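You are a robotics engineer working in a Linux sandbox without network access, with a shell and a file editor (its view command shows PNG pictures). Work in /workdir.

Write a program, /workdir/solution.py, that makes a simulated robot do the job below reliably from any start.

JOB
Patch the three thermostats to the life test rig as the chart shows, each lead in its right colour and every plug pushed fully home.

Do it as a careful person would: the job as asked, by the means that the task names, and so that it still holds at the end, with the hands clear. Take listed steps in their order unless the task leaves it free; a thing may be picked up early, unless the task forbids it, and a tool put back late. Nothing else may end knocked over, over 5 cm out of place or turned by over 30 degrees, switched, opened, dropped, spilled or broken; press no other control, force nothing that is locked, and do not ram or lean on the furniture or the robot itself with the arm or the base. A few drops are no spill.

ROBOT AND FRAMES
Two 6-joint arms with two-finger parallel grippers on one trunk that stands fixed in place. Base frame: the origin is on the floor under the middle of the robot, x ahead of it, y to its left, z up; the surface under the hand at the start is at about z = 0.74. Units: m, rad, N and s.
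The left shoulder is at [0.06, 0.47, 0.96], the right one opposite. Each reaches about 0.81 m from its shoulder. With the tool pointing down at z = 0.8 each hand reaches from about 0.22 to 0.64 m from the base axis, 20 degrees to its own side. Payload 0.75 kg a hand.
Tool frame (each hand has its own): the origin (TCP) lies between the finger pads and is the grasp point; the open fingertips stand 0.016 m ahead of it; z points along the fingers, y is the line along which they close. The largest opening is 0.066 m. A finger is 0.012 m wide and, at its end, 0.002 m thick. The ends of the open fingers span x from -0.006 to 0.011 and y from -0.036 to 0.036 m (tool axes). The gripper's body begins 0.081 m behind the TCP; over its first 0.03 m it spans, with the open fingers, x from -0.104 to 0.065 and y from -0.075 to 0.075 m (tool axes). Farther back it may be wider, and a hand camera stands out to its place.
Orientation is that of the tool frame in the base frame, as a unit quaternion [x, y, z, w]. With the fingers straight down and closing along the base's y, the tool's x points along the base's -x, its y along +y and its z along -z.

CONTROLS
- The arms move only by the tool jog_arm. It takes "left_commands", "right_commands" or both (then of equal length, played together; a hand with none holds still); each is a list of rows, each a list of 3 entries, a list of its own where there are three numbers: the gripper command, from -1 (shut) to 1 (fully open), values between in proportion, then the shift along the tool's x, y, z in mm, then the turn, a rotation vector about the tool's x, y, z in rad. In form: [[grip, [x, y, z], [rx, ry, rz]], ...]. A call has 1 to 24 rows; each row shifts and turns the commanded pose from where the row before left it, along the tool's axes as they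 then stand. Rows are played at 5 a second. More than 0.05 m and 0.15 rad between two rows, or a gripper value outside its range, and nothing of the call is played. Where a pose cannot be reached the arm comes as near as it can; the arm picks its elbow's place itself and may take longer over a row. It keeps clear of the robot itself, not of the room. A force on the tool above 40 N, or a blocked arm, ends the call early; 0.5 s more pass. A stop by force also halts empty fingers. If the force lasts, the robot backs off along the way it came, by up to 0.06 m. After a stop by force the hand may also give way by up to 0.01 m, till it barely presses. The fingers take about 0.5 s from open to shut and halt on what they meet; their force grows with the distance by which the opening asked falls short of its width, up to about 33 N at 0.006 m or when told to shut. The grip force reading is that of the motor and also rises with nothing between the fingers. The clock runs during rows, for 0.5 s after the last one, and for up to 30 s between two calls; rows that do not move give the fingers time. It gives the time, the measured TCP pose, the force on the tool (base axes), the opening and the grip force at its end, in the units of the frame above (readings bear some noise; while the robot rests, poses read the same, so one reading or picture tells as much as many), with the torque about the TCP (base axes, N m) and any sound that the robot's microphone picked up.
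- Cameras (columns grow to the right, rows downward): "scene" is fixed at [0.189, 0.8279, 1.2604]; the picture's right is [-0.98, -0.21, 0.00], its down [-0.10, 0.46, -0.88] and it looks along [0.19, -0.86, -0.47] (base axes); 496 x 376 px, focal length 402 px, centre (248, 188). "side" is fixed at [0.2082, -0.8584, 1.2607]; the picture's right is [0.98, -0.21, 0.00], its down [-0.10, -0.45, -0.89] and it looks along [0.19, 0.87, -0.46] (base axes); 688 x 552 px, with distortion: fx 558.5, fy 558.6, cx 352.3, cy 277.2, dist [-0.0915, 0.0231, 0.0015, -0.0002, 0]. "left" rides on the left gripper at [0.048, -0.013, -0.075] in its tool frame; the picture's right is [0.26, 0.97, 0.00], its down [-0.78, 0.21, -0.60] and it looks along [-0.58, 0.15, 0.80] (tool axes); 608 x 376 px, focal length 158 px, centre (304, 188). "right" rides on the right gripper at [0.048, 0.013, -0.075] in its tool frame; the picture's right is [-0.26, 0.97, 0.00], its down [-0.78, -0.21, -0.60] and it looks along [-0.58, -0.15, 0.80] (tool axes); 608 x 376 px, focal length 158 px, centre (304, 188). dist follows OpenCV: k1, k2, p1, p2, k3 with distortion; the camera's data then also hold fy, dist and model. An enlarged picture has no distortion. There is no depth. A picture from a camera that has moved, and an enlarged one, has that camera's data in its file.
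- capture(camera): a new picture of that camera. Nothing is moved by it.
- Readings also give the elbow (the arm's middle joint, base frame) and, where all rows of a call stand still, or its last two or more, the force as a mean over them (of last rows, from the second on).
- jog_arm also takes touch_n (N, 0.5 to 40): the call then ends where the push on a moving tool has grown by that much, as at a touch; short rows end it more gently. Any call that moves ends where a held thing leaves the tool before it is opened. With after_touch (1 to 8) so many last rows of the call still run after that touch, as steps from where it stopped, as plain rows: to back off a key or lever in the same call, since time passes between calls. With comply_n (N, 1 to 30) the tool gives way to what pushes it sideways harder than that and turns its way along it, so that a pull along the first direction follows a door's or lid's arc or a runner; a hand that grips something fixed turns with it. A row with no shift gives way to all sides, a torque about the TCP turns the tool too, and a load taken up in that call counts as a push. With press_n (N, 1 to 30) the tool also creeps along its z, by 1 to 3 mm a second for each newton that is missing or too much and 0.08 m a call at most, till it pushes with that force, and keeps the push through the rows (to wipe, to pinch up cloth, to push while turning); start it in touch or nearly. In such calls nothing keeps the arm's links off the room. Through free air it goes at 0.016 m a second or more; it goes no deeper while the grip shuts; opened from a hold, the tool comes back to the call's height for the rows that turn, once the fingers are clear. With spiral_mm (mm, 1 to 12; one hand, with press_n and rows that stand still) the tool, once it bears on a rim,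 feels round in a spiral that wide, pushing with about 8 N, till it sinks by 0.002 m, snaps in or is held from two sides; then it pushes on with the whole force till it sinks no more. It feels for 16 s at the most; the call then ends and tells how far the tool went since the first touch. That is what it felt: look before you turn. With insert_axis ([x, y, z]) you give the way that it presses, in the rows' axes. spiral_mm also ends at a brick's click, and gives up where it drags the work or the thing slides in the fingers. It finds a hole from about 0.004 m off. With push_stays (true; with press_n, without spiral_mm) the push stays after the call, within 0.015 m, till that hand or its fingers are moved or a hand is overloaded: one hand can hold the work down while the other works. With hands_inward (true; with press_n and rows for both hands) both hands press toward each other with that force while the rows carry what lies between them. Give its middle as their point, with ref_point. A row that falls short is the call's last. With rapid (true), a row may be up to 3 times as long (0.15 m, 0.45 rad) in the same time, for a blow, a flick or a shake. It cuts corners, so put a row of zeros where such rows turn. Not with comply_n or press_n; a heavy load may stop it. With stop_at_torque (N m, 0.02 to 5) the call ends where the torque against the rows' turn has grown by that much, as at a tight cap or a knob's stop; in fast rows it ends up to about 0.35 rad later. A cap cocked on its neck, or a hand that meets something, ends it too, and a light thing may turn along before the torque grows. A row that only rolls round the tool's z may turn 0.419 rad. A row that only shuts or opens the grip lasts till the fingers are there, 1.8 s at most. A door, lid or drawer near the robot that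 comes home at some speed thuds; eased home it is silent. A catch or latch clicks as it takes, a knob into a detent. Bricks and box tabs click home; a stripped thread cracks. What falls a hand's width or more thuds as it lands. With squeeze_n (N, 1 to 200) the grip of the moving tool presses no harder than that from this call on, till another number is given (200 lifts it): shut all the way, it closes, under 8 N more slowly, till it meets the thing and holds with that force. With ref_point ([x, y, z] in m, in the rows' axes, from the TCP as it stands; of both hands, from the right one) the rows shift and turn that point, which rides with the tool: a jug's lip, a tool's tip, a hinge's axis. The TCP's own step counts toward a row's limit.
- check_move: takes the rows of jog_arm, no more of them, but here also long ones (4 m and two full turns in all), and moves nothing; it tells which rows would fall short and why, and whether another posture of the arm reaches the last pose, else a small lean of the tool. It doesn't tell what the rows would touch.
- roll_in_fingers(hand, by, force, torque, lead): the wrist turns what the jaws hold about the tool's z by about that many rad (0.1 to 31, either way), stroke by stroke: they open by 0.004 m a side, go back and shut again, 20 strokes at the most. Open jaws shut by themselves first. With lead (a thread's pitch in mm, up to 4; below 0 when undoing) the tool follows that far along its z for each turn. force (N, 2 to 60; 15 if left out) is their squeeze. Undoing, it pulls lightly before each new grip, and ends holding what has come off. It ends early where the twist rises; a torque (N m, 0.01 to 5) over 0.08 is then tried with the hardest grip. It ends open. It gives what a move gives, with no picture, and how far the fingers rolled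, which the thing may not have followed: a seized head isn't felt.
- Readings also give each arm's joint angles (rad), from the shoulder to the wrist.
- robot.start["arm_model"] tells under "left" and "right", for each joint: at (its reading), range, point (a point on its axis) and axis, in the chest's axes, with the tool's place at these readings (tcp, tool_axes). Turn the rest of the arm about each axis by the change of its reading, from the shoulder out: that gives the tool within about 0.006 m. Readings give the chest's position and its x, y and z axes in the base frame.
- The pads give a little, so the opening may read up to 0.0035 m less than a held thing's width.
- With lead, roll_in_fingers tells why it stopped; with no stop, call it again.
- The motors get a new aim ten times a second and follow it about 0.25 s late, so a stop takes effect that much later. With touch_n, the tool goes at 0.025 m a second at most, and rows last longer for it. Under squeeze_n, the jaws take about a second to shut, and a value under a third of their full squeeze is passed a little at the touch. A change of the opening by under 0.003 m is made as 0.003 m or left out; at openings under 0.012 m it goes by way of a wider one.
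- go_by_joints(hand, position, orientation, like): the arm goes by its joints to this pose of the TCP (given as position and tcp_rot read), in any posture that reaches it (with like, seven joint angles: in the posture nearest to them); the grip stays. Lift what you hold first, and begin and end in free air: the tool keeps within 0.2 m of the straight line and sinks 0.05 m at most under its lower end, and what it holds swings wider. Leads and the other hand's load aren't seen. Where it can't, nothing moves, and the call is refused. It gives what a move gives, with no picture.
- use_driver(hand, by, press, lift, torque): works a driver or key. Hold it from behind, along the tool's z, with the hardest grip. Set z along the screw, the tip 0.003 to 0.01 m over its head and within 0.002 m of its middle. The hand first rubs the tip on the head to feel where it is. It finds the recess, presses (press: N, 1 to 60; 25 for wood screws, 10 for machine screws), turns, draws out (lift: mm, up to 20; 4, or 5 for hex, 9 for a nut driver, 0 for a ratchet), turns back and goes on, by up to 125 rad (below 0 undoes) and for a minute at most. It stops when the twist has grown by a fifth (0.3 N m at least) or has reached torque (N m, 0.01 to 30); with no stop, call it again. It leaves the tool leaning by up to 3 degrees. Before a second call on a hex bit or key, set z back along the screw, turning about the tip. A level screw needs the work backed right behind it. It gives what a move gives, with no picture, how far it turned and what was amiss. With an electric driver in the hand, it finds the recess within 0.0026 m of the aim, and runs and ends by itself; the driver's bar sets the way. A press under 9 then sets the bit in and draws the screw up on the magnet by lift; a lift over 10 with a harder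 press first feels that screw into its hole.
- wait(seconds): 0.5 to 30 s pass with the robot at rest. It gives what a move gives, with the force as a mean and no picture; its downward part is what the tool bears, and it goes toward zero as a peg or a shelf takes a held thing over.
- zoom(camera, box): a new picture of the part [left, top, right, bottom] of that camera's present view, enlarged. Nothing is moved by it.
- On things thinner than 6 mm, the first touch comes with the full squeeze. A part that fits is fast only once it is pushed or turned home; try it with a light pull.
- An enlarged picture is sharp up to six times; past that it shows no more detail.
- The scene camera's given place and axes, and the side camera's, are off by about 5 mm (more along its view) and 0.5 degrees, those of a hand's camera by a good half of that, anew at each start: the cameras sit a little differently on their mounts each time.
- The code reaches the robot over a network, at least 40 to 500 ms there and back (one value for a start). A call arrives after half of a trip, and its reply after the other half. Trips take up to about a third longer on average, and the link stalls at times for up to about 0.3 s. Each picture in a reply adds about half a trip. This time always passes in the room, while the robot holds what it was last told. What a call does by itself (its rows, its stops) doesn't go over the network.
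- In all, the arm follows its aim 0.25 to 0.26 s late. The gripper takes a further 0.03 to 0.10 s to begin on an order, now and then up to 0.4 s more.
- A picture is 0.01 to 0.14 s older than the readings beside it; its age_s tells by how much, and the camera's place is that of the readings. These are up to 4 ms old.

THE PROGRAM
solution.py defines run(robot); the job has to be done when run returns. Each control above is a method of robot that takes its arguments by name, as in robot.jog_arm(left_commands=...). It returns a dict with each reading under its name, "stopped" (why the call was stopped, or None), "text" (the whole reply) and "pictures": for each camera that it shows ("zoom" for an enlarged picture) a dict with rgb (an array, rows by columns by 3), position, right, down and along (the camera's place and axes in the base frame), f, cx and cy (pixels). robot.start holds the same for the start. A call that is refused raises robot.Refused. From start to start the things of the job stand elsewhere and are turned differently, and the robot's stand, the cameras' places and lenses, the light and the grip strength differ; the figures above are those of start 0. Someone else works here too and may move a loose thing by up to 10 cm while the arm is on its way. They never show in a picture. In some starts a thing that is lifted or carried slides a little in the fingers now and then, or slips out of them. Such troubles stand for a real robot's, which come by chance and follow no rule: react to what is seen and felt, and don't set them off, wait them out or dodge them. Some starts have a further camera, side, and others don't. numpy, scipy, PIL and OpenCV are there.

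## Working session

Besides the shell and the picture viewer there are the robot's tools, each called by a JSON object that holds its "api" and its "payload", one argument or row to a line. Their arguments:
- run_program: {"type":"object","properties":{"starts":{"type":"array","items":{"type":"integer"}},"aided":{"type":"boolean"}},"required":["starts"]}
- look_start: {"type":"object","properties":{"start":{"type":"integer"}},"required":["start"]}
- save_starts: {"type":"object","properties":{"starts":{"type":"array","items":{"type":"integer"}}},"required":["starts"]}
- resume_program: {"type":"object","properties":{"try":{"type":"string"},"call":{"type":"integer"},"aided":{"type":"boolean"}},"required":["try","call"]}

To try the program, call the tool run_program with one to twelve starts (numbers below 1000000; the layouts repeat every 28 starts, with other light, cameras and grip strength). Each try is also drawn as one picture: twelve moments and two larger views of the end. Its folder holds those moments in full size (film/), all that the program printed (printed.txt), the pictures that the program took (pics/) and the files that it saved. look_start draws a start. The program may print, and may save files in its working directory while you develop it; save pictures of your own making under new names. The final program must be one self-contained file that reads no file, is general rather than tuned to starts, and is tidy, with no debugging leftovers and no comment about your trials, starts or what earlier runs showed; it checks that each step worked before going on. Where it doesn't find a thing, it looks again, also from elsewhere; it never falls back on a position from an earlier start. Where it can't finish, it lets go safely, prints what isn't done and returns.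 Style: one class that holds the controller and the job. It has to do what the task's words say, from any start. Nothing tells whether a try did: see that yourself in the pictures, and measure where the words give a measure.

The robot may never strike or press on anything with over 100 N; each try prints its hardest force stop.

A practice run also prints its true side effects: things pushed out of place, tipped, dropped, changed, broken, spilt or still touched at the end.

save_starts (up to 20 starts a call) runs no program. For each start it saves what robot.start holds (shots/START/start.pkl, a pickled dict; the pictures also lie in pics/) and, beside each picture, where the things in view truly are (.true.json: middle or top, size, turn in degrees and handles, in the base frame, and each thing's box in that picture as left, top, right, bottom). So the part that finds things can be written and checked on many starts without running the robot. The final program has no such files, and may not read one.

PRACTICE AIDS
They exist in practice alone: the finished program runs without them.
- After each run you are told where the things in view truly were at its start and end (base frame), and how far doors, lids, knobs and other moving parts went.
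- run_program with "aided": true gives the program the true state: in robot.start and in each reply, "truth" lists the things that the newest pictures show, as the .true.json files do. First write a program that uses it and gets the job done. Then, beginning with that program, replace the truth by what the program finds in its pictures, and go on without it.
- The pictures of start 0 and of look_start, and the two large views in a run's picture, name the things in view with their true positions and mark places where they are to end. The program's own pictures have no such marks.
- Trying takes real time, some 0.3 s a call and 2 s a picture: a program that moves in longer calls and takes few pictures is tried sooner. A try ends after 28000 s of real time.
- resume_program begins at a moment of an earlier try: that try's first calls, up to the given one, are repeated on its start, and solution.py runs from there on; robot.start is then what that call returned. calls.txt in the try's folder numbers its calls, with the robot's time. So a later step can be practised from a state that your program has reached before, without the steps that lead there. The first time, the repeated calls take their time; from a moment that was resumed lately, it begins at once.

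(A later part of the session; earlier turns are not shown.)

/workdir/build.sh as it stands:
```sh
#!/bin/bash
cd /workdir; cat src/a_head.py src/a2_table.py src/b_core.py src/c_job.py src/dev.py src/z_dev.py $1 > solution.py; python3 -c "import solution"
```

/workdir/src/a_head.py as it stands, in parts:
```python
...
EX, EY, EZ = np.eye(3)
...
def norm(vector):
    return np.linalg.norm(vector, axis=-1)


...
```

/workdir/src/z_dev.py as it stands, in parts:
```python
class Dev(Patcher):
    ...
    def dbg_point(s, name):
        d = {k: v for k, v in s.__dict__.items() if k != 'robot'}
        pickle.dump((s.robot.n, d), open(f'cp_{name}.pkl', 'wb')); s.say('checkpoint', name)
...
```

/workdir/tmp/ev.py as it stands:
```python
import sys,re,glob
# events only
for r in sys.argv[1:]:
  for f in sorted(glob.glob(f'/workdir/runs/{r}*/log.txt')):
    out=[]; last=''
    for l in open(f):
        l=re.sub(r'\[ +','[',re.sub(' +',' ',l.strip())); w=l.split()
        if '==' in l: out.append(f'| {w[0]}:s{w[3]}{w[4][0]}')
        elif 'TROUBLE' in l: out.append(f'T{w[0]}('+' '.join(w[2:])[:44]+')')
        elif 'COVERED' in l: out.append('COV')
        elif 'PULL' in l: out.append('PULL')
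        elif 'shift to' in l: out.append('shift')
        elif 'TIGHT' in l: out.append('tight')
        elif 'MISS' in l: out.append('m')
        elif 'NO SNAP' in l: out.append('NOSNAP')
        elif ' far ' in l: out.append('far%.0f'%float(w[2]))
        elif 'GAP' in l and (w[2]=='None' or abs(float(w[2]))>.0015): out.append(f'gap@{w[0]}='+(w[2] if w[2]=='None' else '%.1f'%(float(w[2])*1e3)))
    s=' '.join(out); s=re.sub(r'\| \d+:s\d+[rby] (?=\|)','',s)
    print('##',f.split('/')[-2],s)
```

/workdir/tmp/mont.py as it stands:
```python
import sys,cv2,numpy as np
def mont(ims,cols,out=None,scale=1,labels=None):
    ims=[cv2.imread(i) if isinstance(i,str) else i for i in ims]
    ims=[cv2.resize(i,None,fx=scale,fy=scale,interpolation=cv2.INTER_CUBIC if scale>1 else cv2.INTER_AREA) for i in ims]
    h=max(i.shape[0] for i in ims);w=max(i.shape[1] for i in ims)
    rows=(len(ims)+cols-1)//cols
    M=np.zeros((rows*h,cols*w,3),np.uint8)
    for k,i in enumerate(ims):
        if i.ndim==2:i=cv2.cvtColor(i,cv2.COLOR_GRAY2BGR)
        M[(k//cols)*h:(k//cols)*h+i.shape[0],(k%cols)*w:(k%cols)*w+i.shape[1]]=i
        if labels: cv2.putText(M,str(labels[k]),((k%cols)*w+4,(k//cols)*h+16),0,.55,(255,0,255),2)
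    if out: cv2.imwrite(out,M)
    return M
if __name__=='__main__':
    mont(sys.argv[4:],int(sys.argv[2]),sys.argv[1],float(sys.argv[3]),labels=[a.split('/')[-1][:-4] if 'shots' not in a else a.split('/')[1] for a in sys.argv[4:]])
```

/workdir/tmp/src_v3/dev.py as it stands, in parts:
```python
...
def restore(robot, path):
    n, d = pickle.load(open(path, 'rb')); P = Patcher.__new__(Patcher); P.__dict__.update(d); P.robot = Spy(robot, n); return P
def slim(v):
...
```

{"api": "run_program", "payload": {
  "starts": [4,6]
}}

```text
start 4: the program ran to its end; ended at 38 s after 36 calls; force stops 0; side effects: none; picture: runs/024_start4/film.png
truly, at the start (base frame, m): red test lead middle [0.288, 0.306, 0.743]; red test plug middle [0.383, 0.339, 0.746], turned -82.0 degrees; red test plug middle [0.389, 0.301, 0.746], turned -82.0 degrees; blue test lead middle [0.388, 0.263, 0.743]; blue test plug middle [0.48, 0.306, 0.746], turned -76.0 degrees; blue test plug middle [0.489, 0.269, 0.746], turned -76.0 degrees; yellow test lead middle [0.266, 0.15, 0.743]; yellow test plug middle [0.362, 0.177, 0.746], turned -86.0 degrees; yellow test plug middle [0.365, 0.139, 0.746], turned -86.0 degrees; red test lead middle [0.384, 0.005, 0.743]; red test plug middle [0.478, 0.019, 0.746], turned -93.0 degrees; red test plug middle [0.487, -0.014, 0.746], turned -91.0 degrees; blue test lead middle [0.346, -0.043, 0.743]; blue test plug middle [0.445, -0.066, 0.746], turned -115.0 degrees; blue test plug middle [0.428, -0.1, 0.746], turned -116.0 degrees; yellow test lead middle [0.406, 0.076, 0.743]
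truly, at the end (base frame, m): red test lead middle [0.288, 0.306, 0.743]; red test plug middle [0.383, 0.339, 0.746], turned -82.0 degrees; red test plug middle [0.389, 0.301, 0.746], turned -82.0 degrees; blue test lead middle [0.388, 0.263, 0.743]; blue test plug middle [0.48, 0.306, 0.746], turned -76.0 degrees; blue test plug middle [0.489, 0.269, 0.746], turned -76.0 degrees; yellow test lead middle [0.266, 0.15, 0.743]; yellow test plug middle [0.362, 0.177, 0.746], turned -86.0 degrees; yellow test plug middle [0.365, 0.139, 0.746], turned -86.0 degrees; red test lead middle [0.384, 0.005, 0.743]; red test plug middle [0.478, 0.019, 0.746], turned -93.0 degrees; red test plug middle [0.487, -0.014, 0.746], turned -91.0 degrees; blue test lead middle [0.346, -0.043, 0.743]; blue test plug middle [0.445, -0.066, 0.746], turned -115.0 degrees; blue test plug middle [0.428, -0.1, 0.746], turned -116.0 degrees; yellow test lead middle [0.406, 0.076, 0.743]
CRASH PicklingError("Can't pickle <class '<run_path>.Trouble'>: import of module '<run_path>' failed") dbg_point
seated 0 home 0 pulls 0 no snap 0 miss 0 troubles 0 shifts 0 real 35 s

start 6: the program ran to its end; ended at 38 s after 36 calls; force stops 0; side effects: none; picture: runs/024_start6/film.png
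truly, at the start (base frame, m): red test lead middle [0.314, 0.361, 0.743]; red test plug middle [0.408, 0.324, 0.746], turned -122.0 degrees; red test plug middle [0.387, 0.292, 0.746], turned -122.0 degrees; blue test lead middle [0.367, 0.271, 0.743]; blue test plug middle [0.46, 0.232, 0.746], turned -125.0 degrees; blue test plug middle [0.439, 0.201, 0.746], turned -125.0 degrees; yellow test lead middle [0.341, 0.121, 0.743]; yellow test plug middle [0.435, 0.154, 0.746], turned -82.0 degrees; yellow test plug middle [0.441, 0.117, 0.746], turned -82.0 degrees; red test lead middle [0.312, -0.054, 0.746]; red test plug middle [0.411, -0.032, 0.747], turned -86.0 degrees; red test plug middle [0.41, -0.073, 0.746], turned -92.0 degrees; blue test lead middle [0.386, -0.066, 0.743]; blue test plug middle [0.483, -0.092, 0.746], turned -115.0 degrees; blue test plug middle [0.467, -0.127, 0.746], turned -117.0 degrees; yellow test lead middle [0.382, -0.003, 0.744]
truly, at the end (base frame, m): red test lead middle [0.314, 0.361, 0.743]; red test plug middle [0.408, 0.324, 0.746], turned -122.0 degrees; red test plug middle [0.387, 0.292, 0.746], turned -122.0 degrees; blue test lead middle [0.367, 0.271, 0.743]; blue test plug middle [0.46, 0.232, 0.746], turned -125.0 degrees; blue test plug middle [0.439, 0.201, 0.746], turned -125.0 degrees; yellow test lead middle [0.341, 0.121, 0.743]; yellow test plug middle [0.435, 0.154, 0.746], turned -82.0 degrees; yellow test plug middle [0.441, 0.117, 0.746], turned -82.0 degrees; red test lead middle [0.312, -0.054, 0.746]; red test plug middle [0.411, -0.032, 0.747], turned -86.0 degrees; red test plug middle [0.41, -0.073, 0.746], turned -92.0 degrees; blue test lead middle [0.386, -0.066, 0.743]; blue test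 plug middle [0.483, -0.092, 0.746], turned -115.0 degrees; blue test plug middle [0.467, -0.127, 0.746], turned -117.0 degrees; yellow test lead middle [0.382, -0.003, 0.744]
CRASH PicklingError("Can't pickle <class '<run_path>.Trouble'>: import of module '<run_path>' failed") dbg_point
seated 0 home 0 pulls 0 no snap 0 miss 0 troubles 0 shifts 0 real 36 s
```

```bash
cd /workdir && sed -i "s/if k != 'robot'}/if k not in ('robot', 'failures')}/" src/dev.py src/z_dev.py && sed -i "s/P.robot = Spy(robot, n); return P/P.robot = Spy(robot, n); P.failures = (Trouble, robot.Refused); return P/" src/dev.py && ./build.sh && grep -n "failures'" solution.py | head; sed -n 255,325p src/c_job.py; nproc
```

```text
1481:    d = {k: v for k, v in P.__dict__.items() if k not in ('robot', 'failures')}
1511:        d = {k: v for k, v in s.__dict__.items() if k not in ('robot', 'failures')}
        others = [colour for colour in COLOURS if colour != plug.colour]
        turns, lengths = (grid.ravel() for grid in np.meshgrid(np.radians(np.arange(-90, 91, 15)),
                                                               np.arange(0.03, 0.15, 0.01)))
        for k in range(4, len(cable) - 5, 2):
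            course = (cable[k - 2] - cable[k + 2]) / norm(cable[k - 2] - cable[k + 2])
            axes, xs = np.array([course, np.cross(EZ, course), EZ]).T, np.linspace(-0.009, 0.009, 7)
            crowding = (share_in_colour(top, cable[k], axes, xs, np.outer([1, -1], [6, 8, 10]).ravel() / 1000, 0, COLOURS)
                        + 1 - share_in_colour(top, cable[k], axes, xs, [0], 0, [plug.colour]))
            ways = -rot(turns[:, None] * EZ) @ course
            goals, tether, rears = cable[k] + ways * lengths[:, None], norm(cable[0] - cable[k]), cable[0]
            for part in np.linspace(0.1, 1, 10):
                hands = cable[k] + part * (goals - cable[k])
                rears = hands + (rears - hands) * np.minimum(tether / norm(rears - hands), 1)[:, None]
            ahead = (rears - goals) / norm(rears - goals)[:, None]
            frames = rot(np.arctan2(ahead[:, 1], ahead[:, 0])[:, None] * EZ)
            patch = (rears, frames, np.linspace(0, 0.06, 21), np.linspace(-0.015, 0.015, 11), 0)
            costs = (10 * share_in_colour(top, *patch, others) + 3 * share_in_colour(top, *patch, [plug.colour])
                     + 3 * crowding + 2 * lengths + 0.008 * k + 0.2 * np.abs(turns) - 0.3 * ahead[:, 0]
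                     + 10 * np.clip(0.025 - norm(rears - cable[0]), 0, None))
            depth = self.clearance(goals)
            possible = (depth > 0.06) & (depth < BENCH_DEPTH) & (self.clearance(cable[k]) > 0.04)
            if plug.mate and plug.mate.socket is not None:
                anchor = plug.mate.origin - PLUG_REAR * plug.mate.axes[:, 0]
                possible &= norm(goals - anchor) < CABLE_LENGTH - 0.004 * k - 0.045
            options += [(costs[n], cable[k], course, goals[n], ahead[n]) for n in np.flatnonzero(possible)]
        for cost, point, course, goal, ahead in sorted(options, key=lambda option: option[0])[:150]:
            for hand in sorted(HANDS, key=lambda hand: -SIDE[hand] * point[1]):
                poses = self.cable_pose(point, course, 0), self.cable_pose(goal, course, 0.01)
                if (min(SIDE[hand] * point[1], SIDE[hand] * goal[1]) > -0.08
                        and all(self.comfort(self.arms[hand], *pose) > 0 for pose in poses)):
                    self.dbg_pull(top, cable, point, goal, ahead, cost)  #DBG
                    return hand, point, course, goal
        raise Trouble("the lead cannot be pulled clear")

    def pull_clear(self, scene, plug):
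        """Draw a plug out from under other leads by its cable."""
        hand, point, course, goal = self.plan_pull(scene, plug)
        arm = self.use(hand)
        arm.grip, across = -0.97, np.cross(EZ, course)
        self.move(arm, self.cable_pose(point, course, 0.11), self.cable_pose(point, course, 0.05), step=0.04, rest=2)
        point = np.r_[point[:2], self.bench_z() + 0.003]
        view = self.look(arm, plug_box(point, np.eye(3), 0.015))
        offsets = np.arange(-0.012, 0.0121, 0.0005)
        strip = point + offsets[:, None, None] * across + np.linspace(-0.005, 0.005, 5)[:, None] * course
        shown = np.convolve((tint(sample(view.image, project(view, strip)), plug.colour) > 0.5).mean(1), np.ones(8) / 8, "same")
        self.dbg_cable(view, strip, shown, offsets)  #DBG
        if shown.max() < 0.5:
            raise Trouble("the cable is not where it was")
        point = point + across * offsets[np.argmax(shown - 15 * np.abs(offsets))]
        self.set_opening(arm, 0.013)
        self.move(arm, self.cable_pose(point, course, 0.02), step=0.02)
        self.touch_bench(arm, *self.cable_pose(point, course, 0))
        opening = self.set_opening(arm, 0.001)
        self.say("cable opening", opening)  #DBG
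        tcp, tool = self.pose(arm)
        try:
            if opening > 0.006:
                raise Trouble("the fingers did not close on the cable alone")
            shift = np.r_[(goal - point)[:2], 0]
            self.move(arm, (tcp + 0.009 * EZ + 0.15 * shift, tool), (tcp + 0.009 * EZ + 0.9 * shift, tool),
                      (tcp + 0.004 * EZ + shift, tool), step=0.01)
        finally:
            self.let_go(arm, 0.013)

    # ------------------------------------------------------------------ plugging in

    def pin_offset(self, arm, mouth):
        """Where the held plug's tip is, seen from a socket's mouth: depth, to the left, upward."""
        tcp, tool = self.pose(arm)
        return (tcp + tool @ (arm.held.origin + PIN_LENGTH * arm.held.axes[:, 0]) - mouth) @ self.rig_axes()

2
```

{"api": "run_program", "payload": {
  "starts": [4,6,7,9]
}}

```text
start 4: the program ran to its end; ended at 1275 s after 1087 calls; force stops 7, the hardest at 40 N; side effects: none; picture: runs/025_start4/film.png
truly, at the start (base frame, m): red test lead middle [0.288, 0.306, 0.743]; red test plug middle [0.383, 0.339, 0.746], turned -82.0 degrees; red test plug middle [0.389, 0.301, 0.746], turned -82.0 degrees; blue test lead middle [0.388, 0.263, 0.743]; blue test plug middle [0.48, 0.306, 0.746], turned -76.0 degrees; blue test plug middle [0.489, 0.269, 0.746], turned -76.0 degrees; yellow test lead middle [0.266, 0.15, 0.743]; yellow test plug middle [0.362, 0.177, 0.746], turned -86.0 degrees; yellow test plug middle [0.365, 0.139, 0.746], turned -86.0 degrees; red test lead middle [0.384, 0.005, 0.743]; red test plug middle [0.478, 0.019, 0.746], turned -93.0 degrees; red test plug middle [0.487, -0.014, 0.746], turned -91.0 degrees; blue test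 lead middle [0.346, -0.043, 0.743]; blue test plug middle [0.445, -0.066, 0.746], turned -115.0 degrees; blue test plug middle [0.428, -0.1, 0.746], turned -116.0 degrees; yellow test lead middle [0.406, 0.076, 0.743]
truly, at the end (base frame, m): red test lead middle [0.411, 0.276, 0.761]; red test plug middle [0.504, 0.344, 0.776], turned -90.0 degrees; red test plug middle [0.504, 0.228, 0.776], turned -90.0 degrees; blue test lead middle [0.411, 0.259, 0.76]; blue test plug middle [0.503, 0.308, 0.776], turned -90.0 degrees; blue test plug middle [0.504, 0.192, 0.776], turned -91.0 degrees; yellow test lead middle [0.41, 0.214, 0.763]; yellow test plug middle [0.503, 0.272, 0.776], turned -90.0 degrees; yellow test plug middle [0.504, 0.156, 0.776], turned -91.0 degrees; red test lead middle [0.411, 0.036, 0.759]; red test plug middle [0.504, 0.094, 0.776], turned -90.0 degrees; red test plug middle [0.504, -0.022, 0.776], turned -91.0 degrees; blue test lead middle [0.408, -0.017, 0.76]; blue test plug middle [0.504, 0.022, 0.776], turned -90.0 degrees; blue test plug middle [0.504, -0.058, 0.776], turned -90.0 degrees; yellow test lead middle [0.414, -0.017, 0.764]
seated 18 home 18 pulls 2 no snap 2 miss 12 troubles 5 shifts 4 real 1861 s

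start 6: the program ran to its end; ended at 1351 s after 1099 calls; force stops 9, the hardest at 44 N; side effects: none; picture: runs/025_start6/film.png
truly, at the start (base frame, m): red test lead middle [0.314, 0.361, 0.743]; red test plug middle [0.408, 0.324, 0.746], turned -122.0 degrees; red test plug middle [0.387, 0.292, 0.746], turned -122.0 degrees; blue test lead middle [0.367, 0.271, 0.743]; blue test plug middle [0.46, 0.232, 0.746], turned -125.0 degrees; blue test plug middle [0.439, 0.201, 0.746], turned -125.0 degrees; yellow test lead middle [0.341, 0.121, 0.743]; yellow test plug middle [0.435, 0.154, 0.746], turned -82.0 degrees; yellow test plug middle [0.441, 0.117, 0.746], turned -82.0 degrees; red test lead middle [0.312, -0.054, 0.746]; red test plug middle [0.411, -0.032, 0.747], turned -86.0 degrees; red test plug middle [0.41, -0.073, 0.746], turned -92.0 degrees; blue test lead middle [0.386, -0.066, 0.743]; blue test plug middle [0.483, -0.092, 0.746], turned -115.0 degrees; blue test plug middle [0.467, -0.127, 0.746], turned -117.0 degrees; yellow test lead middle [0.382, -0.003, 0.744]
truly, at the end (base frame, m): red test lead middle [0.411, 0.229, 0.761]; red test plug middle [0.504, 0.294, 0.776], turned -90.0 degrees; red test plug middle [0.504, 0.178, 0.776], turned -90.0 degrees; blue test lead middle [0.413, 0.21, 0.761]; blue test plug middle [0.504, 0.258, 0.776], turned -90.0 degrees; blue test plug middle [0.504, 0.142, 0.776], turned -91.0 degrees; yellow test lead middle [0.41, 0.163, 0.763]; yellow test plug middle [0.504, 0.222, 0.776], turned -90.0 degrees; yellow test plug middle [0.504, 0.106, 0.776], turned -90.0 degrees; red test lead middle [0.439, -0.041, 0.767]; red test plug middle [0.503, 0.044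, 0.776], turned -90.0 degrees; red test plug middle [0.504, -0.072, 0.776], turned 95.0 degrees; blue test lead middle [0.427, -0.036, 0.769]; blue test plug middle [0.504, -0.108, 0.776], turned -89.0 degrees; blue test plug middle [0.504, -0.028, 0.776], turned -90.0 degrees; yellow test lead middle [0.424, -0.067, 0.758]
seated 18 home 18 pulls 7 no snap 1 miss 8 troubles 4 shifts 3 real 2119 s

start 7: the program ran to its end; ended at 1004 s after 916 calls; force stops 3, the hardest at 40 N; side effects: none; picture: runs/025_start7/film.png
truly, at the start (base frame, m): red test lead middle [0.274, 0.219, 0.743]; red test plug middle [0.367, 0.257, 0.746], turned -78.0 degrees; red test plug middle [0.375, 0.22, 0.746], turned -78.0 degrees; blue test lead middle [0.389, 0.208, 0.743]; blue test plug middle [0.487, 0.227, 0.746], turned -117.0 degrees; blue test plug middle [0.47, 0.193, 0.746], turned -117.0 degrees; yellow test lead middle [0.318, 0.058, 0.743]; yellow test plug middle [0.409, 0.099, 0.746], turned -77.0 degrees; yellow test plug middle [0.418, 0.062, 0.746], turned -77.0 degrees; red test lead middle [0.364, -0.129, 0.743]; red test plug middle [0.458, -0.095, 0.746], turned -81.0 degrees; red test plug middle [0.464, -0.133, 0.746], turned -81.0 degrees; blue test lead middle [0.317, -0.209, 0.743]; blue test plug middle [0.411, -0.172, 0.746], turned -79.0 degrees; blue test plug middle [0.418, -0.209, 0.746], turned -79.0 degrees; yellow test lead middle [0.351, -0.044, 0.743]
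truly, at the end (base frame, m): red test lead middle [0.415, 0.165, 0.763]; red test plug middle [0.503, 0.244, 0.776], turned -90.0 degrees; red test plug middle [0.504, 0.128, 0.776], turned -90.0 degrees; blue test lead middle [0.415, 0.141, 0.76]; blue test plug middle [0.504, 0.208, 0.776], turned -90.0 degrees; blue test plug middle [0.504, 0.092, 0.776], turned -91.0 degrees; yellow test lead middle [0.409, 0.114, 0.764]; yellow test plug middle [0.503, 0.172, 0.776], turned -90.0 degrees; yellow test plug middle [0.504, 0.056, 0.776], turned -91.0 degrees; red test lead middle [0.411, -0.065, 0.759]; red test plug middle [0.504, -0.006, 0.776], turned -90.0 degrees; red test plug middle [0.504, -0.122, 0.776], turned -90.0 degrees; blue test lead middle [0.408, -0.117, 0.759]; blue test plug middle [0.504, -0.078, 0.776], turned -90.0 degrees; blue test plug middle [0.504, -0.158, 0.776], turned -90.0 degrees; yellow test lead middle [0.414, -0.115, 0.763]
seated 18 home 18 pulls 2 no snap 3 miss 3 troubles 2 shifts 1 real 1500 s

start 9: the program ran to its end; ended at 1186 s after 905 calls; force stops 10, the hardest at 40 N; side effects: none; picture: runs/025_start9/film.png
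truly, at the start (base frame, m): red test lead middle [0.432, 0.187, 0.743]; red test plug middle [0.498, 0.262, 0.746], turned -52.0 degrees; red test plug middle [0.521, 0.232, 0.746], turned -52.0 degrees; blue test lead middle [0.302, 0.176, 0.743]; blue test plug middle [0.402, 0.159, 0.746], turned -111.0 degrees; blue test plug middle [0.386, 0.123, 0.746], turned -110.0 degrees; yellow test lead middle [0.352, 0.068, 0.743]; yellow test plug middle [0.451, 0.085, 0.746], turned -92.0 degrees; yellow test plug middle [0.45, 0.047, 0.746], turned -92.0 degrees; red test lead middle [0.385, -0.076, 0.743]; red test plug middle [0.485, -0.07, 0.746], turned -98.0 degrees; red test plug middle [0.48, -0.108, 0.746], turned -98.0 degrees; blue test lead middle [0.343, -0.161, 0.743]; blue test plug middle [0.443, -0.164, 0.746], turned -103.0 degrees; blue test plug middle [0.435, -0.201, 0.746], turned -103.0 degrees; yellow test lead middle [0.381, -0.011, 0.743]
truly, at the end (base frame, m): red test lead middle [0.461, 0.186, 0.759]; red test plug middle [0.554, 0.244, 0.776], turned -90.0 degrees; red test plug middle [0.554, 0.128, 0.776], turned -90.0 degrees; blue test lead middle [0.46, 0.151, 0.761]; blue test plug middle [0.554, 0.208, 0.776], turned -90.0 degrees; blue test plug middle [0.554, 0.092, 0.776], turned -91.0 degrees; yellow test lead middle [0.461, 0.115, 0.76]; yellow test plug middle [0.554, 0.172, 0.776], turned -90.0 degrees; yellow test plug middle [0.554, 0.056, 0.776], turned -90.0 degrees; red test lead middle [0.466, -0.079, 0.758]; red test plug middle [0.553, -0.006, 0.776], turned -90.0 degrees; red test plug middle [0.554, -0.122, 0.776], turned -90.0 degrees; blue test lead middle [0.458, -0.118, 0.759]; blue test plug middle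 [0.554, -0.078, 0.776], turned -90.0 degrees; blue test plug middle [0.554, -0.158, 0.776], turned -90.0 degrees; yellow test lead middle [0.466, -0.111, 0.762]
seated 18 home 18 pulls 2 no snap 1 miss 5 troubles 4 shifts 0 real 1708 s
```

```bash
cd /workdir && cp solution.py tmp/sol_025.py && cp -r src tmp/src_v4 && python3 tmp/ev.py 025 && python3 tmp/mont.py tmp/m.png 2 0.8 runs/025_start{4,6,7,9}/end.jpg
```

```text
## 025_start4 far12 far10 far13 | 43:s3r tight far16 | 84:s0r far12 far10 | 124:s4b far14 | 165:s1b NOSNAP far10 gap@199=3.2 far10 far12 far11 | 218:s2y NOSNAP far12 gap@251=2.0 far12 far14 | 268:s5y shift | 292:s5y T305(the plug does not sit well in the fingers) | 314:s5y T327(the plug does not sit well in the fingers) | 336:s5y PULL | 354:s5y tight m m far17 | 404:s13r far15 | 441:s15r shift | 466:s15r shift | 492:s15r m m m far11 | 549:s17y tight far13 far13 | 592:s14y far13 far10 | 627:s16b far13 far10 | 667:s12b far17 far17 | 703:s6r far9 far16 far12 far15 | 747:s9r m far23 far20 far11 | 789:s8b far9 far20 far16 far12 | 828:s10b far20 far15 far13 T864(no lead of the right colour is to be seen) far10 | 871:s11y PULL T889(no lead of the right colour is to be seen) T896(no lead of the right colour is to be seen) | 902:s11y shift | 929:s11y far11 far20 far17 far10 | 969:s7y m m m m m m far17 gap@1028=-1.9 far11 far13
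## 025_start6 far14 | 43:s3r tight m far17 | 87:s0r far14 far10 | 128:s4b far18 | 168:s1b far13 far10 | 207:s2y COV PULL | 241:s5y far18 | 278:s2y m far13 | 322:s14y far13 | 360:s17y far12 | 400:s16b far11 far11 | 443:s12b m m m far15 | 498:s13r tight far15 | 538:s15r far15 far12 | 576:s11y shift far11 | 601:s11y NOSNAP far16 gap@636=3.8 far16 far11 T650(stopped in row 3 (right hand): the force on ) far17 | 656:s7y far21 far15 | 694:s6r shift tight | 721:s6r far10 far20 | 762:s9r COV PULL far15 T779(stopped in row 6 (left hand): the force on t) far15 | 785:s9r far11 COV PULL T790(the cable is not where it was) | 796:s9r PULL far9 far19 T809(stopped in row 16 (right hand): the force on) far15 | 855:s8b far10 far10 far11 far10 m far10 m far11 m far24 | 908:s10b COV PULL far11 | 929:s10b COV PULL | 951:s10b shift far11 | 977:s10b COV PULL | 1012:s10b far18 far9
## 025_start7 | 43:s2y shift | 68:s3r m far19 far11 | 112:s0r NOSNAP far15 | 154:s4b far19 far11 | 191:s1b tight m far15 far11 | 231:s2y COV PULL | 251:s2y NOSNAP far15 gap@285=4.3 far14 far10 far18 gap@299=3.6 far12 T313(stopped in row 4 (left hand): the force on t) far9 | 319:s5y far20 | 361:s17y far10 | 399:s14y far12 | 437:s16b m far10 | 481:s12b far15 T518(no lead of the right colour is to be seen) | 524:s13r far13 | 566:s15r far13 far11 | 604:s6r far21 far11 | 641:s9r far17 far12 | 683:s8b far18 far13 | 717:s10b far11 far13 | 758:s11y NOSNAP far13 gap@793=3.5 far12 far12 far15 far13 | 813:s7y COV PULL | 832:s7y tight far18 far14
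## 025_start9 far10 far13 far10 | 43:s3r m far22 far10 | 89:s0r far14 far12 | 127:s2y m far14 far10 | 169:s5y far22 | 207:s1b PULL | 224:s1b tight far19 far13 | 262:s4b m far10 m far22 | 308:s17y NOSNAP far14 gap@344=2.7 far13 far9 far12 | 363:s14y far15 | 402:s13r far17 | 438:s15r far15 | 476:s16b tight far13 | 516:s12b far14 far12 | 558:s6r far22 far11 | 597:s9r far19 far13 | 637:s8b far29 T669(the right hand is held up on its way) far13 | 675:s10b far18 far11 | 713:s11y tight far16 far11 | 757:s7y far13 T767(a finger stands on something beside the plug) far10 far9 | 773:s7y T784(a finger stands on something beside the plug) | 790:s7y PULL far21 T803(stopped in row 11 (right hand): the force on) far12 | 809:s7y far10 m far19 far14
```

View /workdir/tmp/m.png

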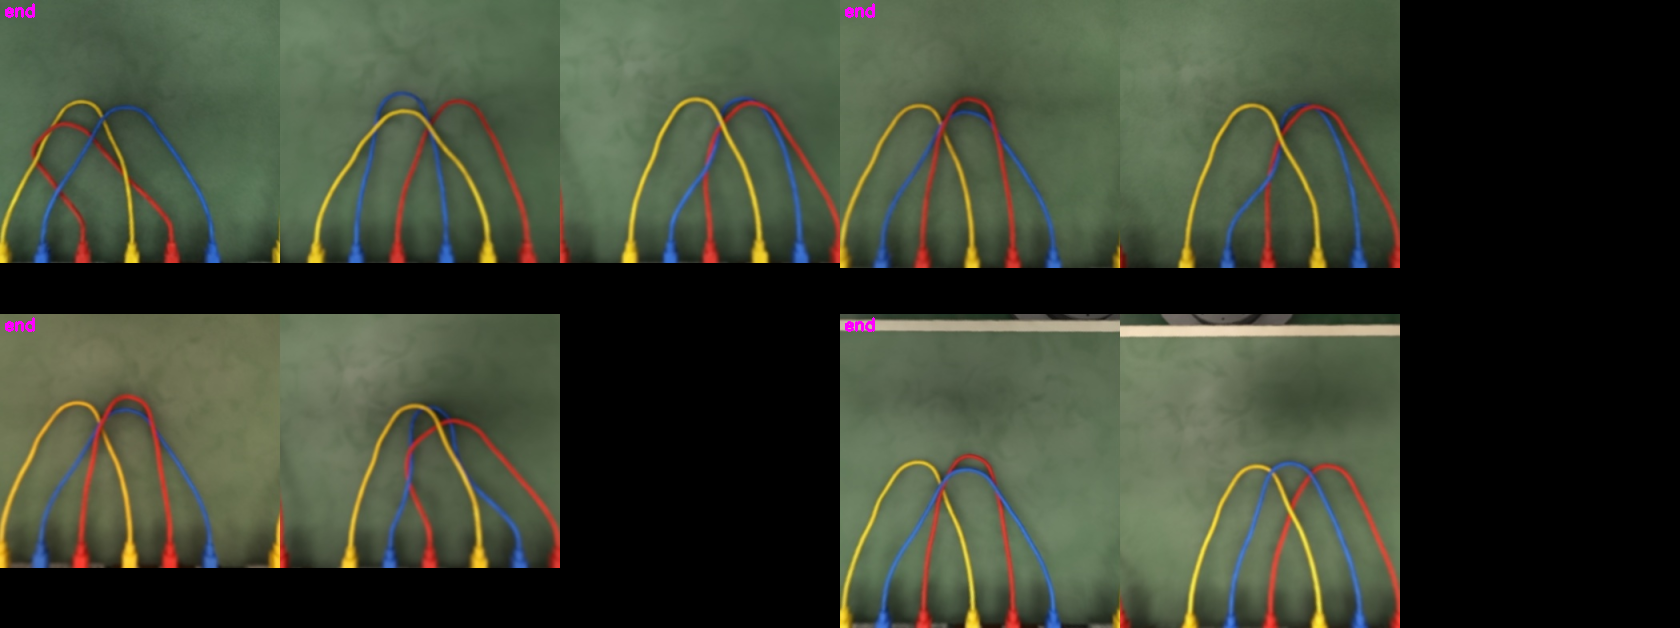

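```bash
cd /workdir && show(){ awk -v a=$2 -v b=$3 '$1>=a && $1<=b' runs/025_start$1/log.txt | sed 's/  */ /g; s/\[ /[/g' | cut -c1-230; echo; }; show 6 632 656; show 6 766 812; show 7 297 316; show 9 790 806; grep -h " end " runs/025_start*/log.txt
```

```text
632 push 38.0 [14.48 -0.32 1.04] [-1.10 -0.90 1.50] [0.0, -0.14, -0.03] [0.00 0.00 0.00] stopped in row 2 (right hand): the arm was blocked; the commanded pose is now the measured
633 NO SNAP
635 far 16.372725389133564 [15.70 -127.30 14.97 36.73 109.54 -39.98] [0.19 -20.61 -13.52 -1.83 3.39 -4.73] [4.67 -33.46 -5.04 0.05 5.15 -10.62] [0.76 0.62 1.49 -0.37 0.85 0.88] t: 738.0 left_position: [0.3531, 0.3831, 0.9554] left
636 seat [515.99 -145.02 778.49] [-1.02 1.07 0.87] 0.74
636 GAP 0.0038017898902824193
638 far 16.04222094892443 [-39.12 54.10 -101.70 148.17 73.58 -139.41] [-1.66 -15.64 -21.08 3.07 9.40 -4.80] [-6.14 -2.79 -29.56 4.95 11.16 -10.69] [0.72 0.69 1.41 -0.22 0.92 0.75] t: 740.5 left_position: [0.3531, 0.3831, 0.9554] l
639 far 11.173236865205354 [-8.58 33.29 -33.00 -1.51 -28.05 -2.82] [1.23 -15.73 -3.27 -1.65 -8.90 3.43] [-3.27 -3.09 -11.85 -3.58 -10.81 -2.60] [0.71 0.74 1.38 -0.22 0.90 0.74] t: 741.8 left_position: [0.3531, 0.3831, 0.9554] left
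642 push 10.0 [12.61 1.16 -0.14] [-17.30 -2.50 1.40] [-0.09, 0.34, -0.07] [0.00 0.00 0.00] 
643 push 14.0 [13.22 2.17 -0.06] [-18.50 1.10 1.90] [-0.2, 0.4, -0.13] [0.00 0.00 0.00] 
644 push 18.0 [13.42 1.94 -0.16] [-28.20 -4.20 1.90] [-0.1, 0.38, -0.09] [0.00 0.00 0.00] 
645 push 22.0 [16.62 2.06 0.41] [-28.00 -2.70 -1.50] [-0.17, 0.51, -0.03] [0.00 0.00 0.00] SNAP 
646 push 22.0 [18.21 2.17 0.33] [-27.20 -1.60 0.70] [-0.19, 0.56, -0.07] [0.00 0.00 0.00] 
650 TROUBLE stopped in row 3 (right hand): the force on the tool passed its limit at 40 N (the readings are from after the stop); the commanded pose is now the measured one
651 far 17.4464934717391 [320.77 157.85 -573.31 -108.68 387.10 247.24] [-4.94 -19.43 -17.95 -4.66 2.23 -3.89] [-0.46 -7.10 -26.58 -6.59 4.67 2.17] [1.10 0.66 0.92 -0.32 1.46 1.03] t: 756.0 left_position: [0.3531, 0.3831, 0.9554] l
656 checkpoint 656
656 scan y502/44 r428/-41 r427/-77 b506/-98 b454/-168
656 == socket 7 yellow [502.21 43.96 746.00] 34 right pitch=28 roll=0 back=0.018 0

766 far 14.726559150212735 [0.00 70.36 71.63 4.02 -141.71 -10.01] [-0.37 -11.64 -19.65 12.89 5.30 0.47] [-0.37 2.43 -10.49 15.09 3.98 -4.62] [1.03 0.92 1.02 0.04 1.09 -0.37] t: 899.3 left_position: [0.353, -0.0285, 0.7912] left_tc
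767 cable at 1.0408340855860843e-14 0.975
774 cable opening 0.0015
779 TROUBLE stopped in row 6 (left hand): the force on the tool passed its limit at 44 N (the readings are from after the stop); the commanded pose is now the measured one
780 far 15.367086120448844 [275.47 176.48 -598.38 -395.49 433.46 1473.41] [-1.40 -18.60 -16.14 2.20 1.95 -2.70] [2.90 -5.02 -25.23 -0.01 3.21 2.37] [1.08 0.58 1.07 -0.33 1.39 1.12] t: 919.8 left_position: [0.3682, 0.0272, 0.9674] 
785 checkpoint 785
785 scan r450/63? b375/-32 b460/-82
785 == socket 9 red [449.61 63.01 746.00] 80 right pitch=22 roll=0 back=0.018 0
787 far 10.939618719054241 [-0.00 52.25 67.68 14.36 -117.08 -29.68] [5.58 -27.64 26.89 13.61 -14.09 -4.45] [5.58 -18.44 34.53 16.52 -16.30 -8.57] [0.87 1.02 0.80 0.19 1.04 -0.70] t: 932.2 left_position: [0.3548, 0.3842, 0.9602] le
788 near [448.22 65.39 748.95] [5.16 3.02 83.98] 0.71
788 COVERED
788 PULL [454.51 -5.28 746.00] [336.34 69.79 746.00] 1.47
790 cable at -12.0 0.0
790 TROUBLE the cable is not where it was
796 checkpoint 796
796 scan r450/68? b375/-29? b460/-79?
796 == socket 9 red [450.12 67.68 746.00] 80 right pitch=28 roll=0 back=0.018 0
796 PULL [440.75 14.50 746.00] [301.28 2.30 746.00] 0.85
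797 far 9.029140238543068 [-0.00 46.68 109.82 3.68 -155.84 -14.46] [1.48 -26.80 25.53 3.24 -19.64 -3.11] [1.48 -15.89 35.04 5.66 -21.99 -7.22] [0.88 1.07 0.69 0.07 1.27 -0.62] t: 947.5 left_position: [0.3539, 0.385, 0.9601] left_t
798 cable at -0.49999999999999 1.0
805 cable opening 0.0024
809 far 18.561250685361564 [-0.95 -122.57 11.32 -1.76 111.14 2.00] [-3.74 -22.85 -15.29 -0.45 4.82 0.03] [4.33 -33.60 -5.17 -2.86 7.31 4.16] [0.92 0.69 1.36 0.00 0.91 -0.46] t: 962.5 left_position: [0.3536, 0.3853, 0.9603] left_tc
809 TROUBLE stopped in row 16 (right hand): the force on the tool passed its limit at 40 N (the readings are from after the stop); the commanded pose is now the measured one
810 far 14.726382242597925 [118.96 -173.44 -10.43 -326.04 215.49 1467.01] [2.44 -22.09 -9.55 -2.72 -1.22 0.59] [6.34 -32.85 -19.68 -5.14 1.27 4.71] [1.04 0.44 1.28 -0.32 1.30 1.01] t: 966.1 left_position: [0.3536, 0.3853, 0.9603] 

298 far 17.522109380176115 [10.66 -125.52 5.06 24.77 119.29 -27.34] [4.61 -21.52 -15.62 -4.47 3.53 1.04] [8.21 -31.81 -6.38 -2.97 5.45 -2.51] [0.69 0.60 1.51 -0.26 0.85 0.87] t: 331.2 left_position: [0.4804, 0.173, 0.8244] left_tc
299 seat [504.91 167.27 775.39] [-1.92 1.20 -1.76] 0.78
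299 GAP 0.0036190601544179458
302 far 11.626373151749968 [-7.95 37.75 -12.97 2.63 -32.32 -1.36] [2.75 -11.34 -12.56 -14.81 1.84 4.57] [-0.85 -1.07 -21.80 -13.03 -0.05 4.57] [0.68 0.67 1.52 -0.24 0.78 0.87] t: 334.6 left_position: [0.4808, 0.1704, 0.7917] left_
305 push 10.0 [12.71 -0.26 -0.46] [-10.80 -4.00 0.30] [0.19, 0.48, 0.05] [0.00 0.00 0.00] 
306 push 14.0 [12.92 -0.22 -0.49] [-13.40 -3.60 0.30] [0.28, 0.43, 0.07] [0.00 0.00 0.00] 
307 push 18.0 [13.23 -0.27 -0.61] [-19.80 -0.90 -1.70] [0.26, 0.48, 0.1] [0.00 0.00 0.00] 
308 push 22.0 [16.50 -0.66 -0.17] [-23.80 0.10 -3.60] [0.21, 0.59, 0.13] [0.00 0.00 0.00] SNAP 
309 push 22.0 [17.03 -1.19 -0.21] [-24.30 -0.70 -1.20] [0.31, 0.61, 0.12] [0.00 0.00 0.00] 
313 TROUBLE stopped in row 4 (left hand): the force on the tool passed its limit at 40 N (the readings are from after the stop); the commanded pose is now the measured one
314 far 9.034419527195457 [64.37 -409.52 275.33 -60.59 63.21 91.93] [-1.38 -15.75 -7.29 -5.27 1.59 4.74] [2.22 -25.92 1.98 -6.96 3.47 8.17] [0.80 0.04 1.84 -0.29 1.06 0.95] t: 348.8 left_position: [0.3741, 0.2173, 0.9777] left_tcp

790 checkpoint 790
790 scan y520/40
790 == socket 7 yellow [520.24 39.59 746.00] 56 right pitch=28 roll=0 back=0.018 0
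790 PULL [485.57 -11.81 746.00] [395.79 -5.53 746.00] 0.89
792 cable at -1.9999999999999913 0.875
799 cable opening 0.0023
803 far 20.74318917234709 [0.70 -116.79 17.10 0.89 99.81 -1.11] [1.12 -28.72 -9.22 -1.35 2.90 -1.13] [4.61 -37.45 -3.29 -1.35 5.03 -1.13] [0.84 0.82 1.09 -0.11 1.01 -0.14] t: 1052.2 left_position: [0.3541, 0.377, 0.9562] left_tcp_
803 TROUBLE stopped in row 11 (right hand): the force on the tool passed its limit at 40 N (the readings are from after the stop); the commanded pose is now the measured one
804 far 12.41167592864625 [147.93 -416.52 377.16 -367.45 57.97 1150.90] [3.22 -20.38 -7.41 -3.11 1.25 0.95] [6.95 -29.12 -1.48 -4.69 3.39 3.60] [1.02 0.28 1.52 -0.48 1.16 1.05] t: 1055.4 left_position: [0.3541, 0.377, 0.9562] left

1091 end the left arm cannot reach [ 0.39 -0.04  0.98]
908 end the left arm cannot reach [ 0.39 -0.09  0.98]
897 end the left arm cannot reach [ 0.39 -0.08  0.99]
```

```bash
cd /workdir && ls runs/025_start6/ | grep -E "d(6[345]|7[6-9]|80)" | grep jpg | tr '\n' ' '; python3 tmp/mont.py tmp/m.png 4 0.7 runs/025_start6/d76*_pull.jpg runs/025_start6/d785_top.jpg runs/025_start6/d796_pull.jpg runs/025_start6/d81*_top.jpg runs/025_start9/d790_pull.jpg runs/025_start9/d809_top.jpg runs/025_start6/d636_seat.jpg runs/025_start7/d299_seat.jpg; sed -n '646,651p;774,780p;805,810p' runs/025_start6/calls.txt | cut -c1-250
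```

```text
d636_seat.jpg d656_top.jpg d658_near.jpg d762_top.jpg d764_near.jpg d764_pull.jpg d767_cable.jpg d785_top.jpg d788_near.jpg d788_pull.jpg d790_cable.jpg d796_pull.jpg d796_top.jpg d798_cable.jpg 646 749.2 s jog_arm
647 750.2 s go_by_joints
648 751.2 s jog_arm
649 752.5 s jog_arm
650 753.4 s go_by_joints
651 756.0 s jog_arm
774 907.4 s jog_arm
775 911.1 s jog_arm
776 912.9 s jog_arm
777 914.1 s jog_arm
778 915.9 s jog_arm
779 916.8 s go_by_joints
780 919.8 s jog_arm
805 955.7 s jog_arm
806 959.3 s jog_arm
807 960.1 s go_by_joints
808 961.2 s jog_arm
809 962.5 s jog_arm
810 966.1 s jog_arm
```

View /workdir/tmp/m.png

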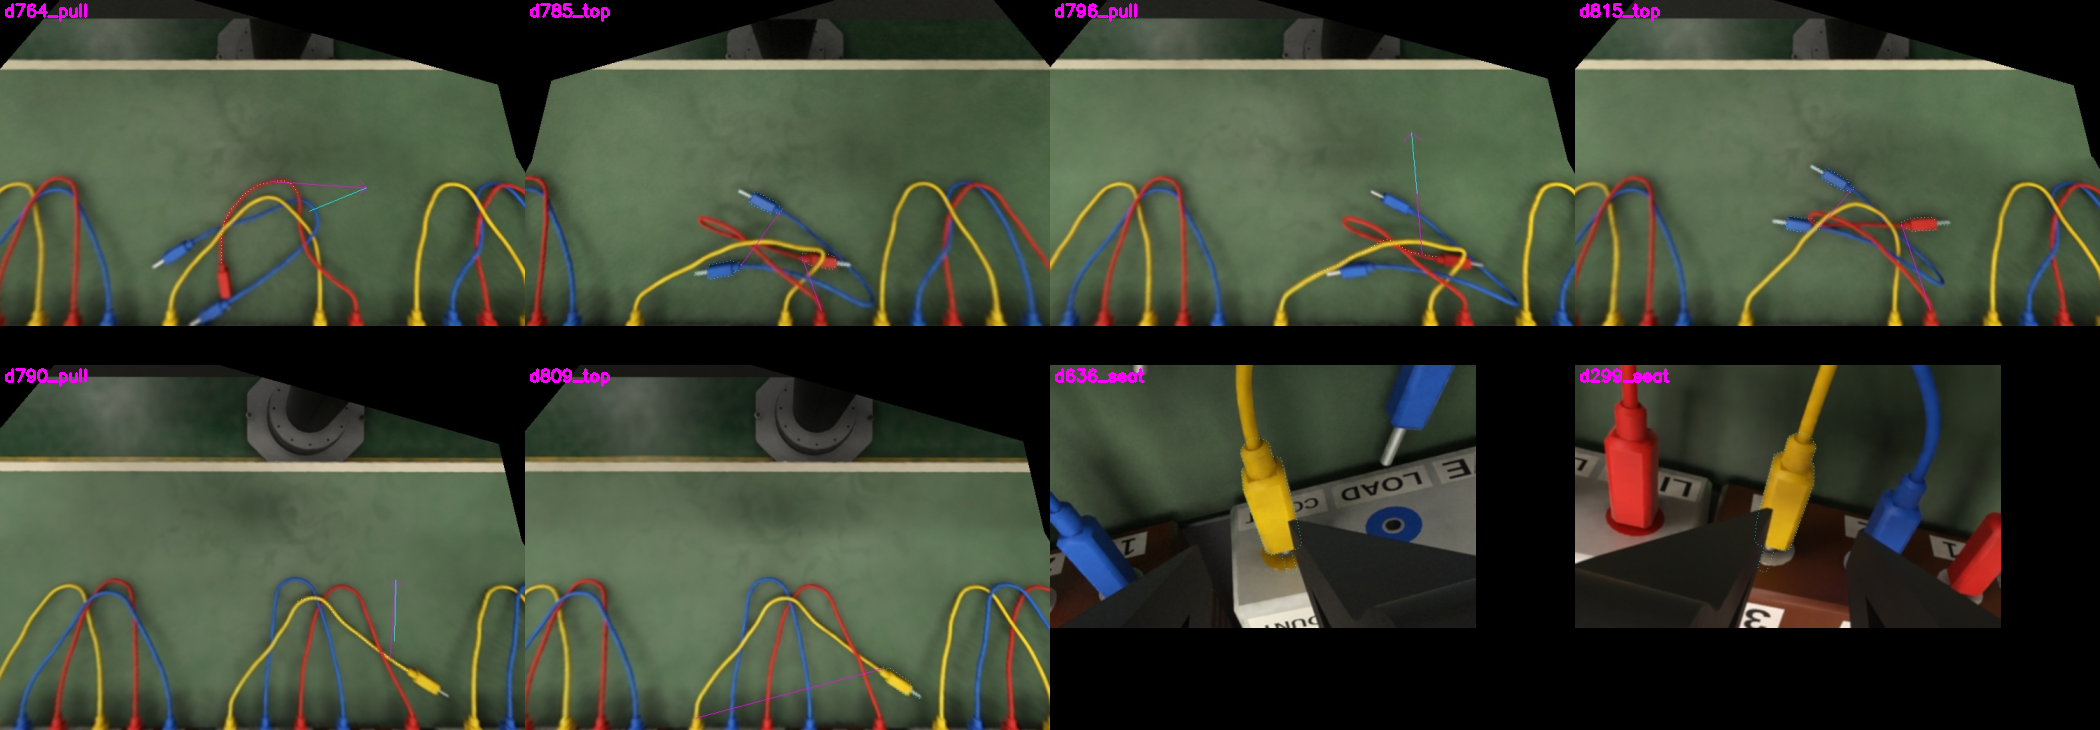

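```bash
cd /workdir && sed -n '300,314p' runs/025_start7/calls.txt | tr '\n' ';'; cat > src/x7.py <<'EOF'

def run(robot):
    r = robot.start; h = 'left'
    def show(r, tag):
        print(tag, np.array(r[h + '_position']) * 1e3, r[h + '_ft_force'], r[h + '_moment'], r[h + '_opening'], r['stopped'])
    def pics(tag):
        ims = [robot.capture(camera=h)['pictures'][h]['rgb']]
        for cam in ('scene', 'side'):
            try:
                p = robot.capture(camera=cam)['pictures'][cam]
            except robot.Refused: continue
            d = np.array(r[h + '_position']) + [0, 0, .02] - p['position']
            u = p['cx'] + p['f'] * (d @ p['right']) / (d @ p['along']); v = p['cy'] + p['f'] * (d @ p['down']) / (d @ p['along'])
            ims.append(robot.zoom(camera=cam, box=[int(u - 60), int(v - 45), int(u + 60), int(v + 45)])['pictures']['zoom']['rgb'])
        for k, im in enumerate(ims): cv2.imwrite(f'x{tag}_{k}.jpg', im[..., ::-1])
    show(r, 'start'); pics('a')
    T = Rotation.from_quat(r[h + '_tcp_rot']).as_matrix(); sh = 30 * (EZ - T[:, 2]) @ T / 8
    for k in range(8):
        r = robot.jog_arm(left_commands=[[2 * .021 / .066 - 1, sh.tolist(), [0, 0, 0]]]); show(r, k)
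        if k in (2,) or r['stopped']: pics('b%d' % k)
        if r['stopped']: break
EOF
./build.sh src/x7.py; grep -h "carry miss" runs/025_start*/log.txt | python3 -c "
import sys,re,numpy as np
F=np.array([eval(l[l.index('['):]) for l in sys.stdin]); print(len(F),F.std(0),np.abs(F).max(0),np.percentile(np.linalg.norm(F,axis=1),[50,90,99]))"
```

```text
300 332.2 s jog_arm;301 333.4 s jog_arm;302 334.6 s jog_arm;303 335.7 s jog_arm;304 336.7 s jog_arm;305 337.7 s jog_arm;306 338.6 s jog_arm;307 339.6 s jog_arm;308 340.6 s jog_arm;309 341.5 s jog_arm;310 342.4 s go_by_joints;311 344.3 s jog_arm;312 345.9 s jog_arm;313 346.7 s go_by_joints;314 348.8 s jog_arm;240 [5.20554577 5.11530139 3.92067966] [12.5 17.1  7.3] [ 6.08110581 13.1542222  18.21962368]
```

{"api": "resume_program", "payload": {
  "try": "025_start7",
  "call": 311
}}

```text
start 7: the program ran to its end; ended at 351 s after 21 calls; force stops 1, the hardest at 40 N; side effects: none; picture: runs/026_start7/film.png
truly, at the start (base frame, m): red test lead middle [0.274, 0.219, 0.743]; red test plug middle [0.367, 0.257, 0.746], turned -78.0 degrees; red test plug middle [0.375, 0.22, 0.746], turned -78.0 degrees; blue test lead middle [0.389, 0.208, 0.743]; blue test plug middle [0.487, 0.227, 0.746], turned -117.0 degrees; blue test plug middle [0.47, 0.193, 0.746], turned -117.0 degrees; yellow test lead middle [0.318, 0.058, 0.743]; yellow test plug middle [0.409, 0.099, 0.746], turned -77.0 degrees; yellow test plug middle [0.418, 0.062, 0.746], turned -77.0 degrees; red test lead middle [0.364, -0.129, 0.743]; red test plug middle [0.458, -0.095, 0.746], turned -81.0 degrees; red test plug middle [0.464, -0.133, 0.746], turned -81.0 degrees; blue test lead middle [0.317, -0.209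, 0.743]; blue test plug middle [0.411, -0.172, 0.746], turned -79.0 degrees; blue test plug middle [0.418, -0.209, 0.746], turned -79.0 degrees; yellow test lead middle [0.351, -0.044, 0.743]
truly, at the end (base frame, m): red test lead middle [0.416, 0.165, 0.762]; red test plug middle [0.503, 0.244, 0.776], turned -90.0 degrees; red test plug middle [0.504, 0.128, 0.776], turned -90.0 degrees; blue test lead middle [0.415, 0.141, 0.76]; blue test plug middle [0.504, 0.208, 0.776], turned -90.0 degrees; blue test plug middle [0.504, 0.092, 0.776], turned -91.0 degrees; yellow test lead middle [0.381, 0.157, 0.754]; yellow test plug middle [0.503, 0.172, 0.777], turned -90.0 degrees; yellow test plug middle [0.423, 0.064, 0.746], turned -125.0 degrees; red test lead middle [0.364, -0.129, 0.743]; red test plug middle [0.458, -0.095, 0.746], turned -81.0 degrees; red test plug middle [0.464, -0.133, 0.746], turned -81.0 degrees; blue test lead middle [0.317, -0.209, 0.743]; blue test plug middle [0.411, -0.172, 0.746], turned -79.0 degrees; blue test plug middle [0.418, -0.209, 0.746], turned -79.0 degrees; yellow test lead middle [0.351, -0.044, 0.743]
start [490.90 166.10 776.50] [2.5, -1.0, 0.3] [0.05, 0.05, -0.01] 0.021 None
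0 [487.70 168.90 774.60] [4.5, -3.6, -0.1] [-0.07, -0.08, 0.03] 0.021 None
1 [484.00 171.90 773.40] [8.3, -7.8, -5.6] [-0.06, -0.09, 0.07] 0.021 None
2 [482.80 171.90 777.90] [10.3, -8.1, -9.8] [-0.06, -0.13, 0.05] 0.0213 None
3 [482.50 172.50 778.60] [15.6, -11.1, -17.9] [-0.07, -0.22, 0.13] 0.0217 None
4 [481.60 173.00 779.30] [19.4, -14.9, -23.7] [-0.1, -0.26, 0.12] 0.0224 None
5 [481.50 170.70 780.70] [1.6, -0.9, -3.7] [0.16, 0.06, -0.01] 0.0216 stopped in row 1 (left hand): the force on the tool passed its limit at 40 N (the readings are from after the stop); the commanded pose is now the measured one
```

```bash
cd /workdir && ls runs/026_start7/*.jpg; python3 tmp/mont.py tmp/m.png 3 0.9 runs/026_start7/x*.jpg
```

```text
runs/026_start7/xa_0.jpg
runs/026_start7/xa_1.jpg
runs/026_start7/xa_2.jpg
runs/026_start7/xb2_0.jpg
runs/026_start7/xb2_1.jpg
runs/026_start7/xb2_2.jpg
runs/026_start7/xb5_0.jpg
runs/026_start7/xb5_1.jpg
runs/026_start7/xb5_2.jpg
```

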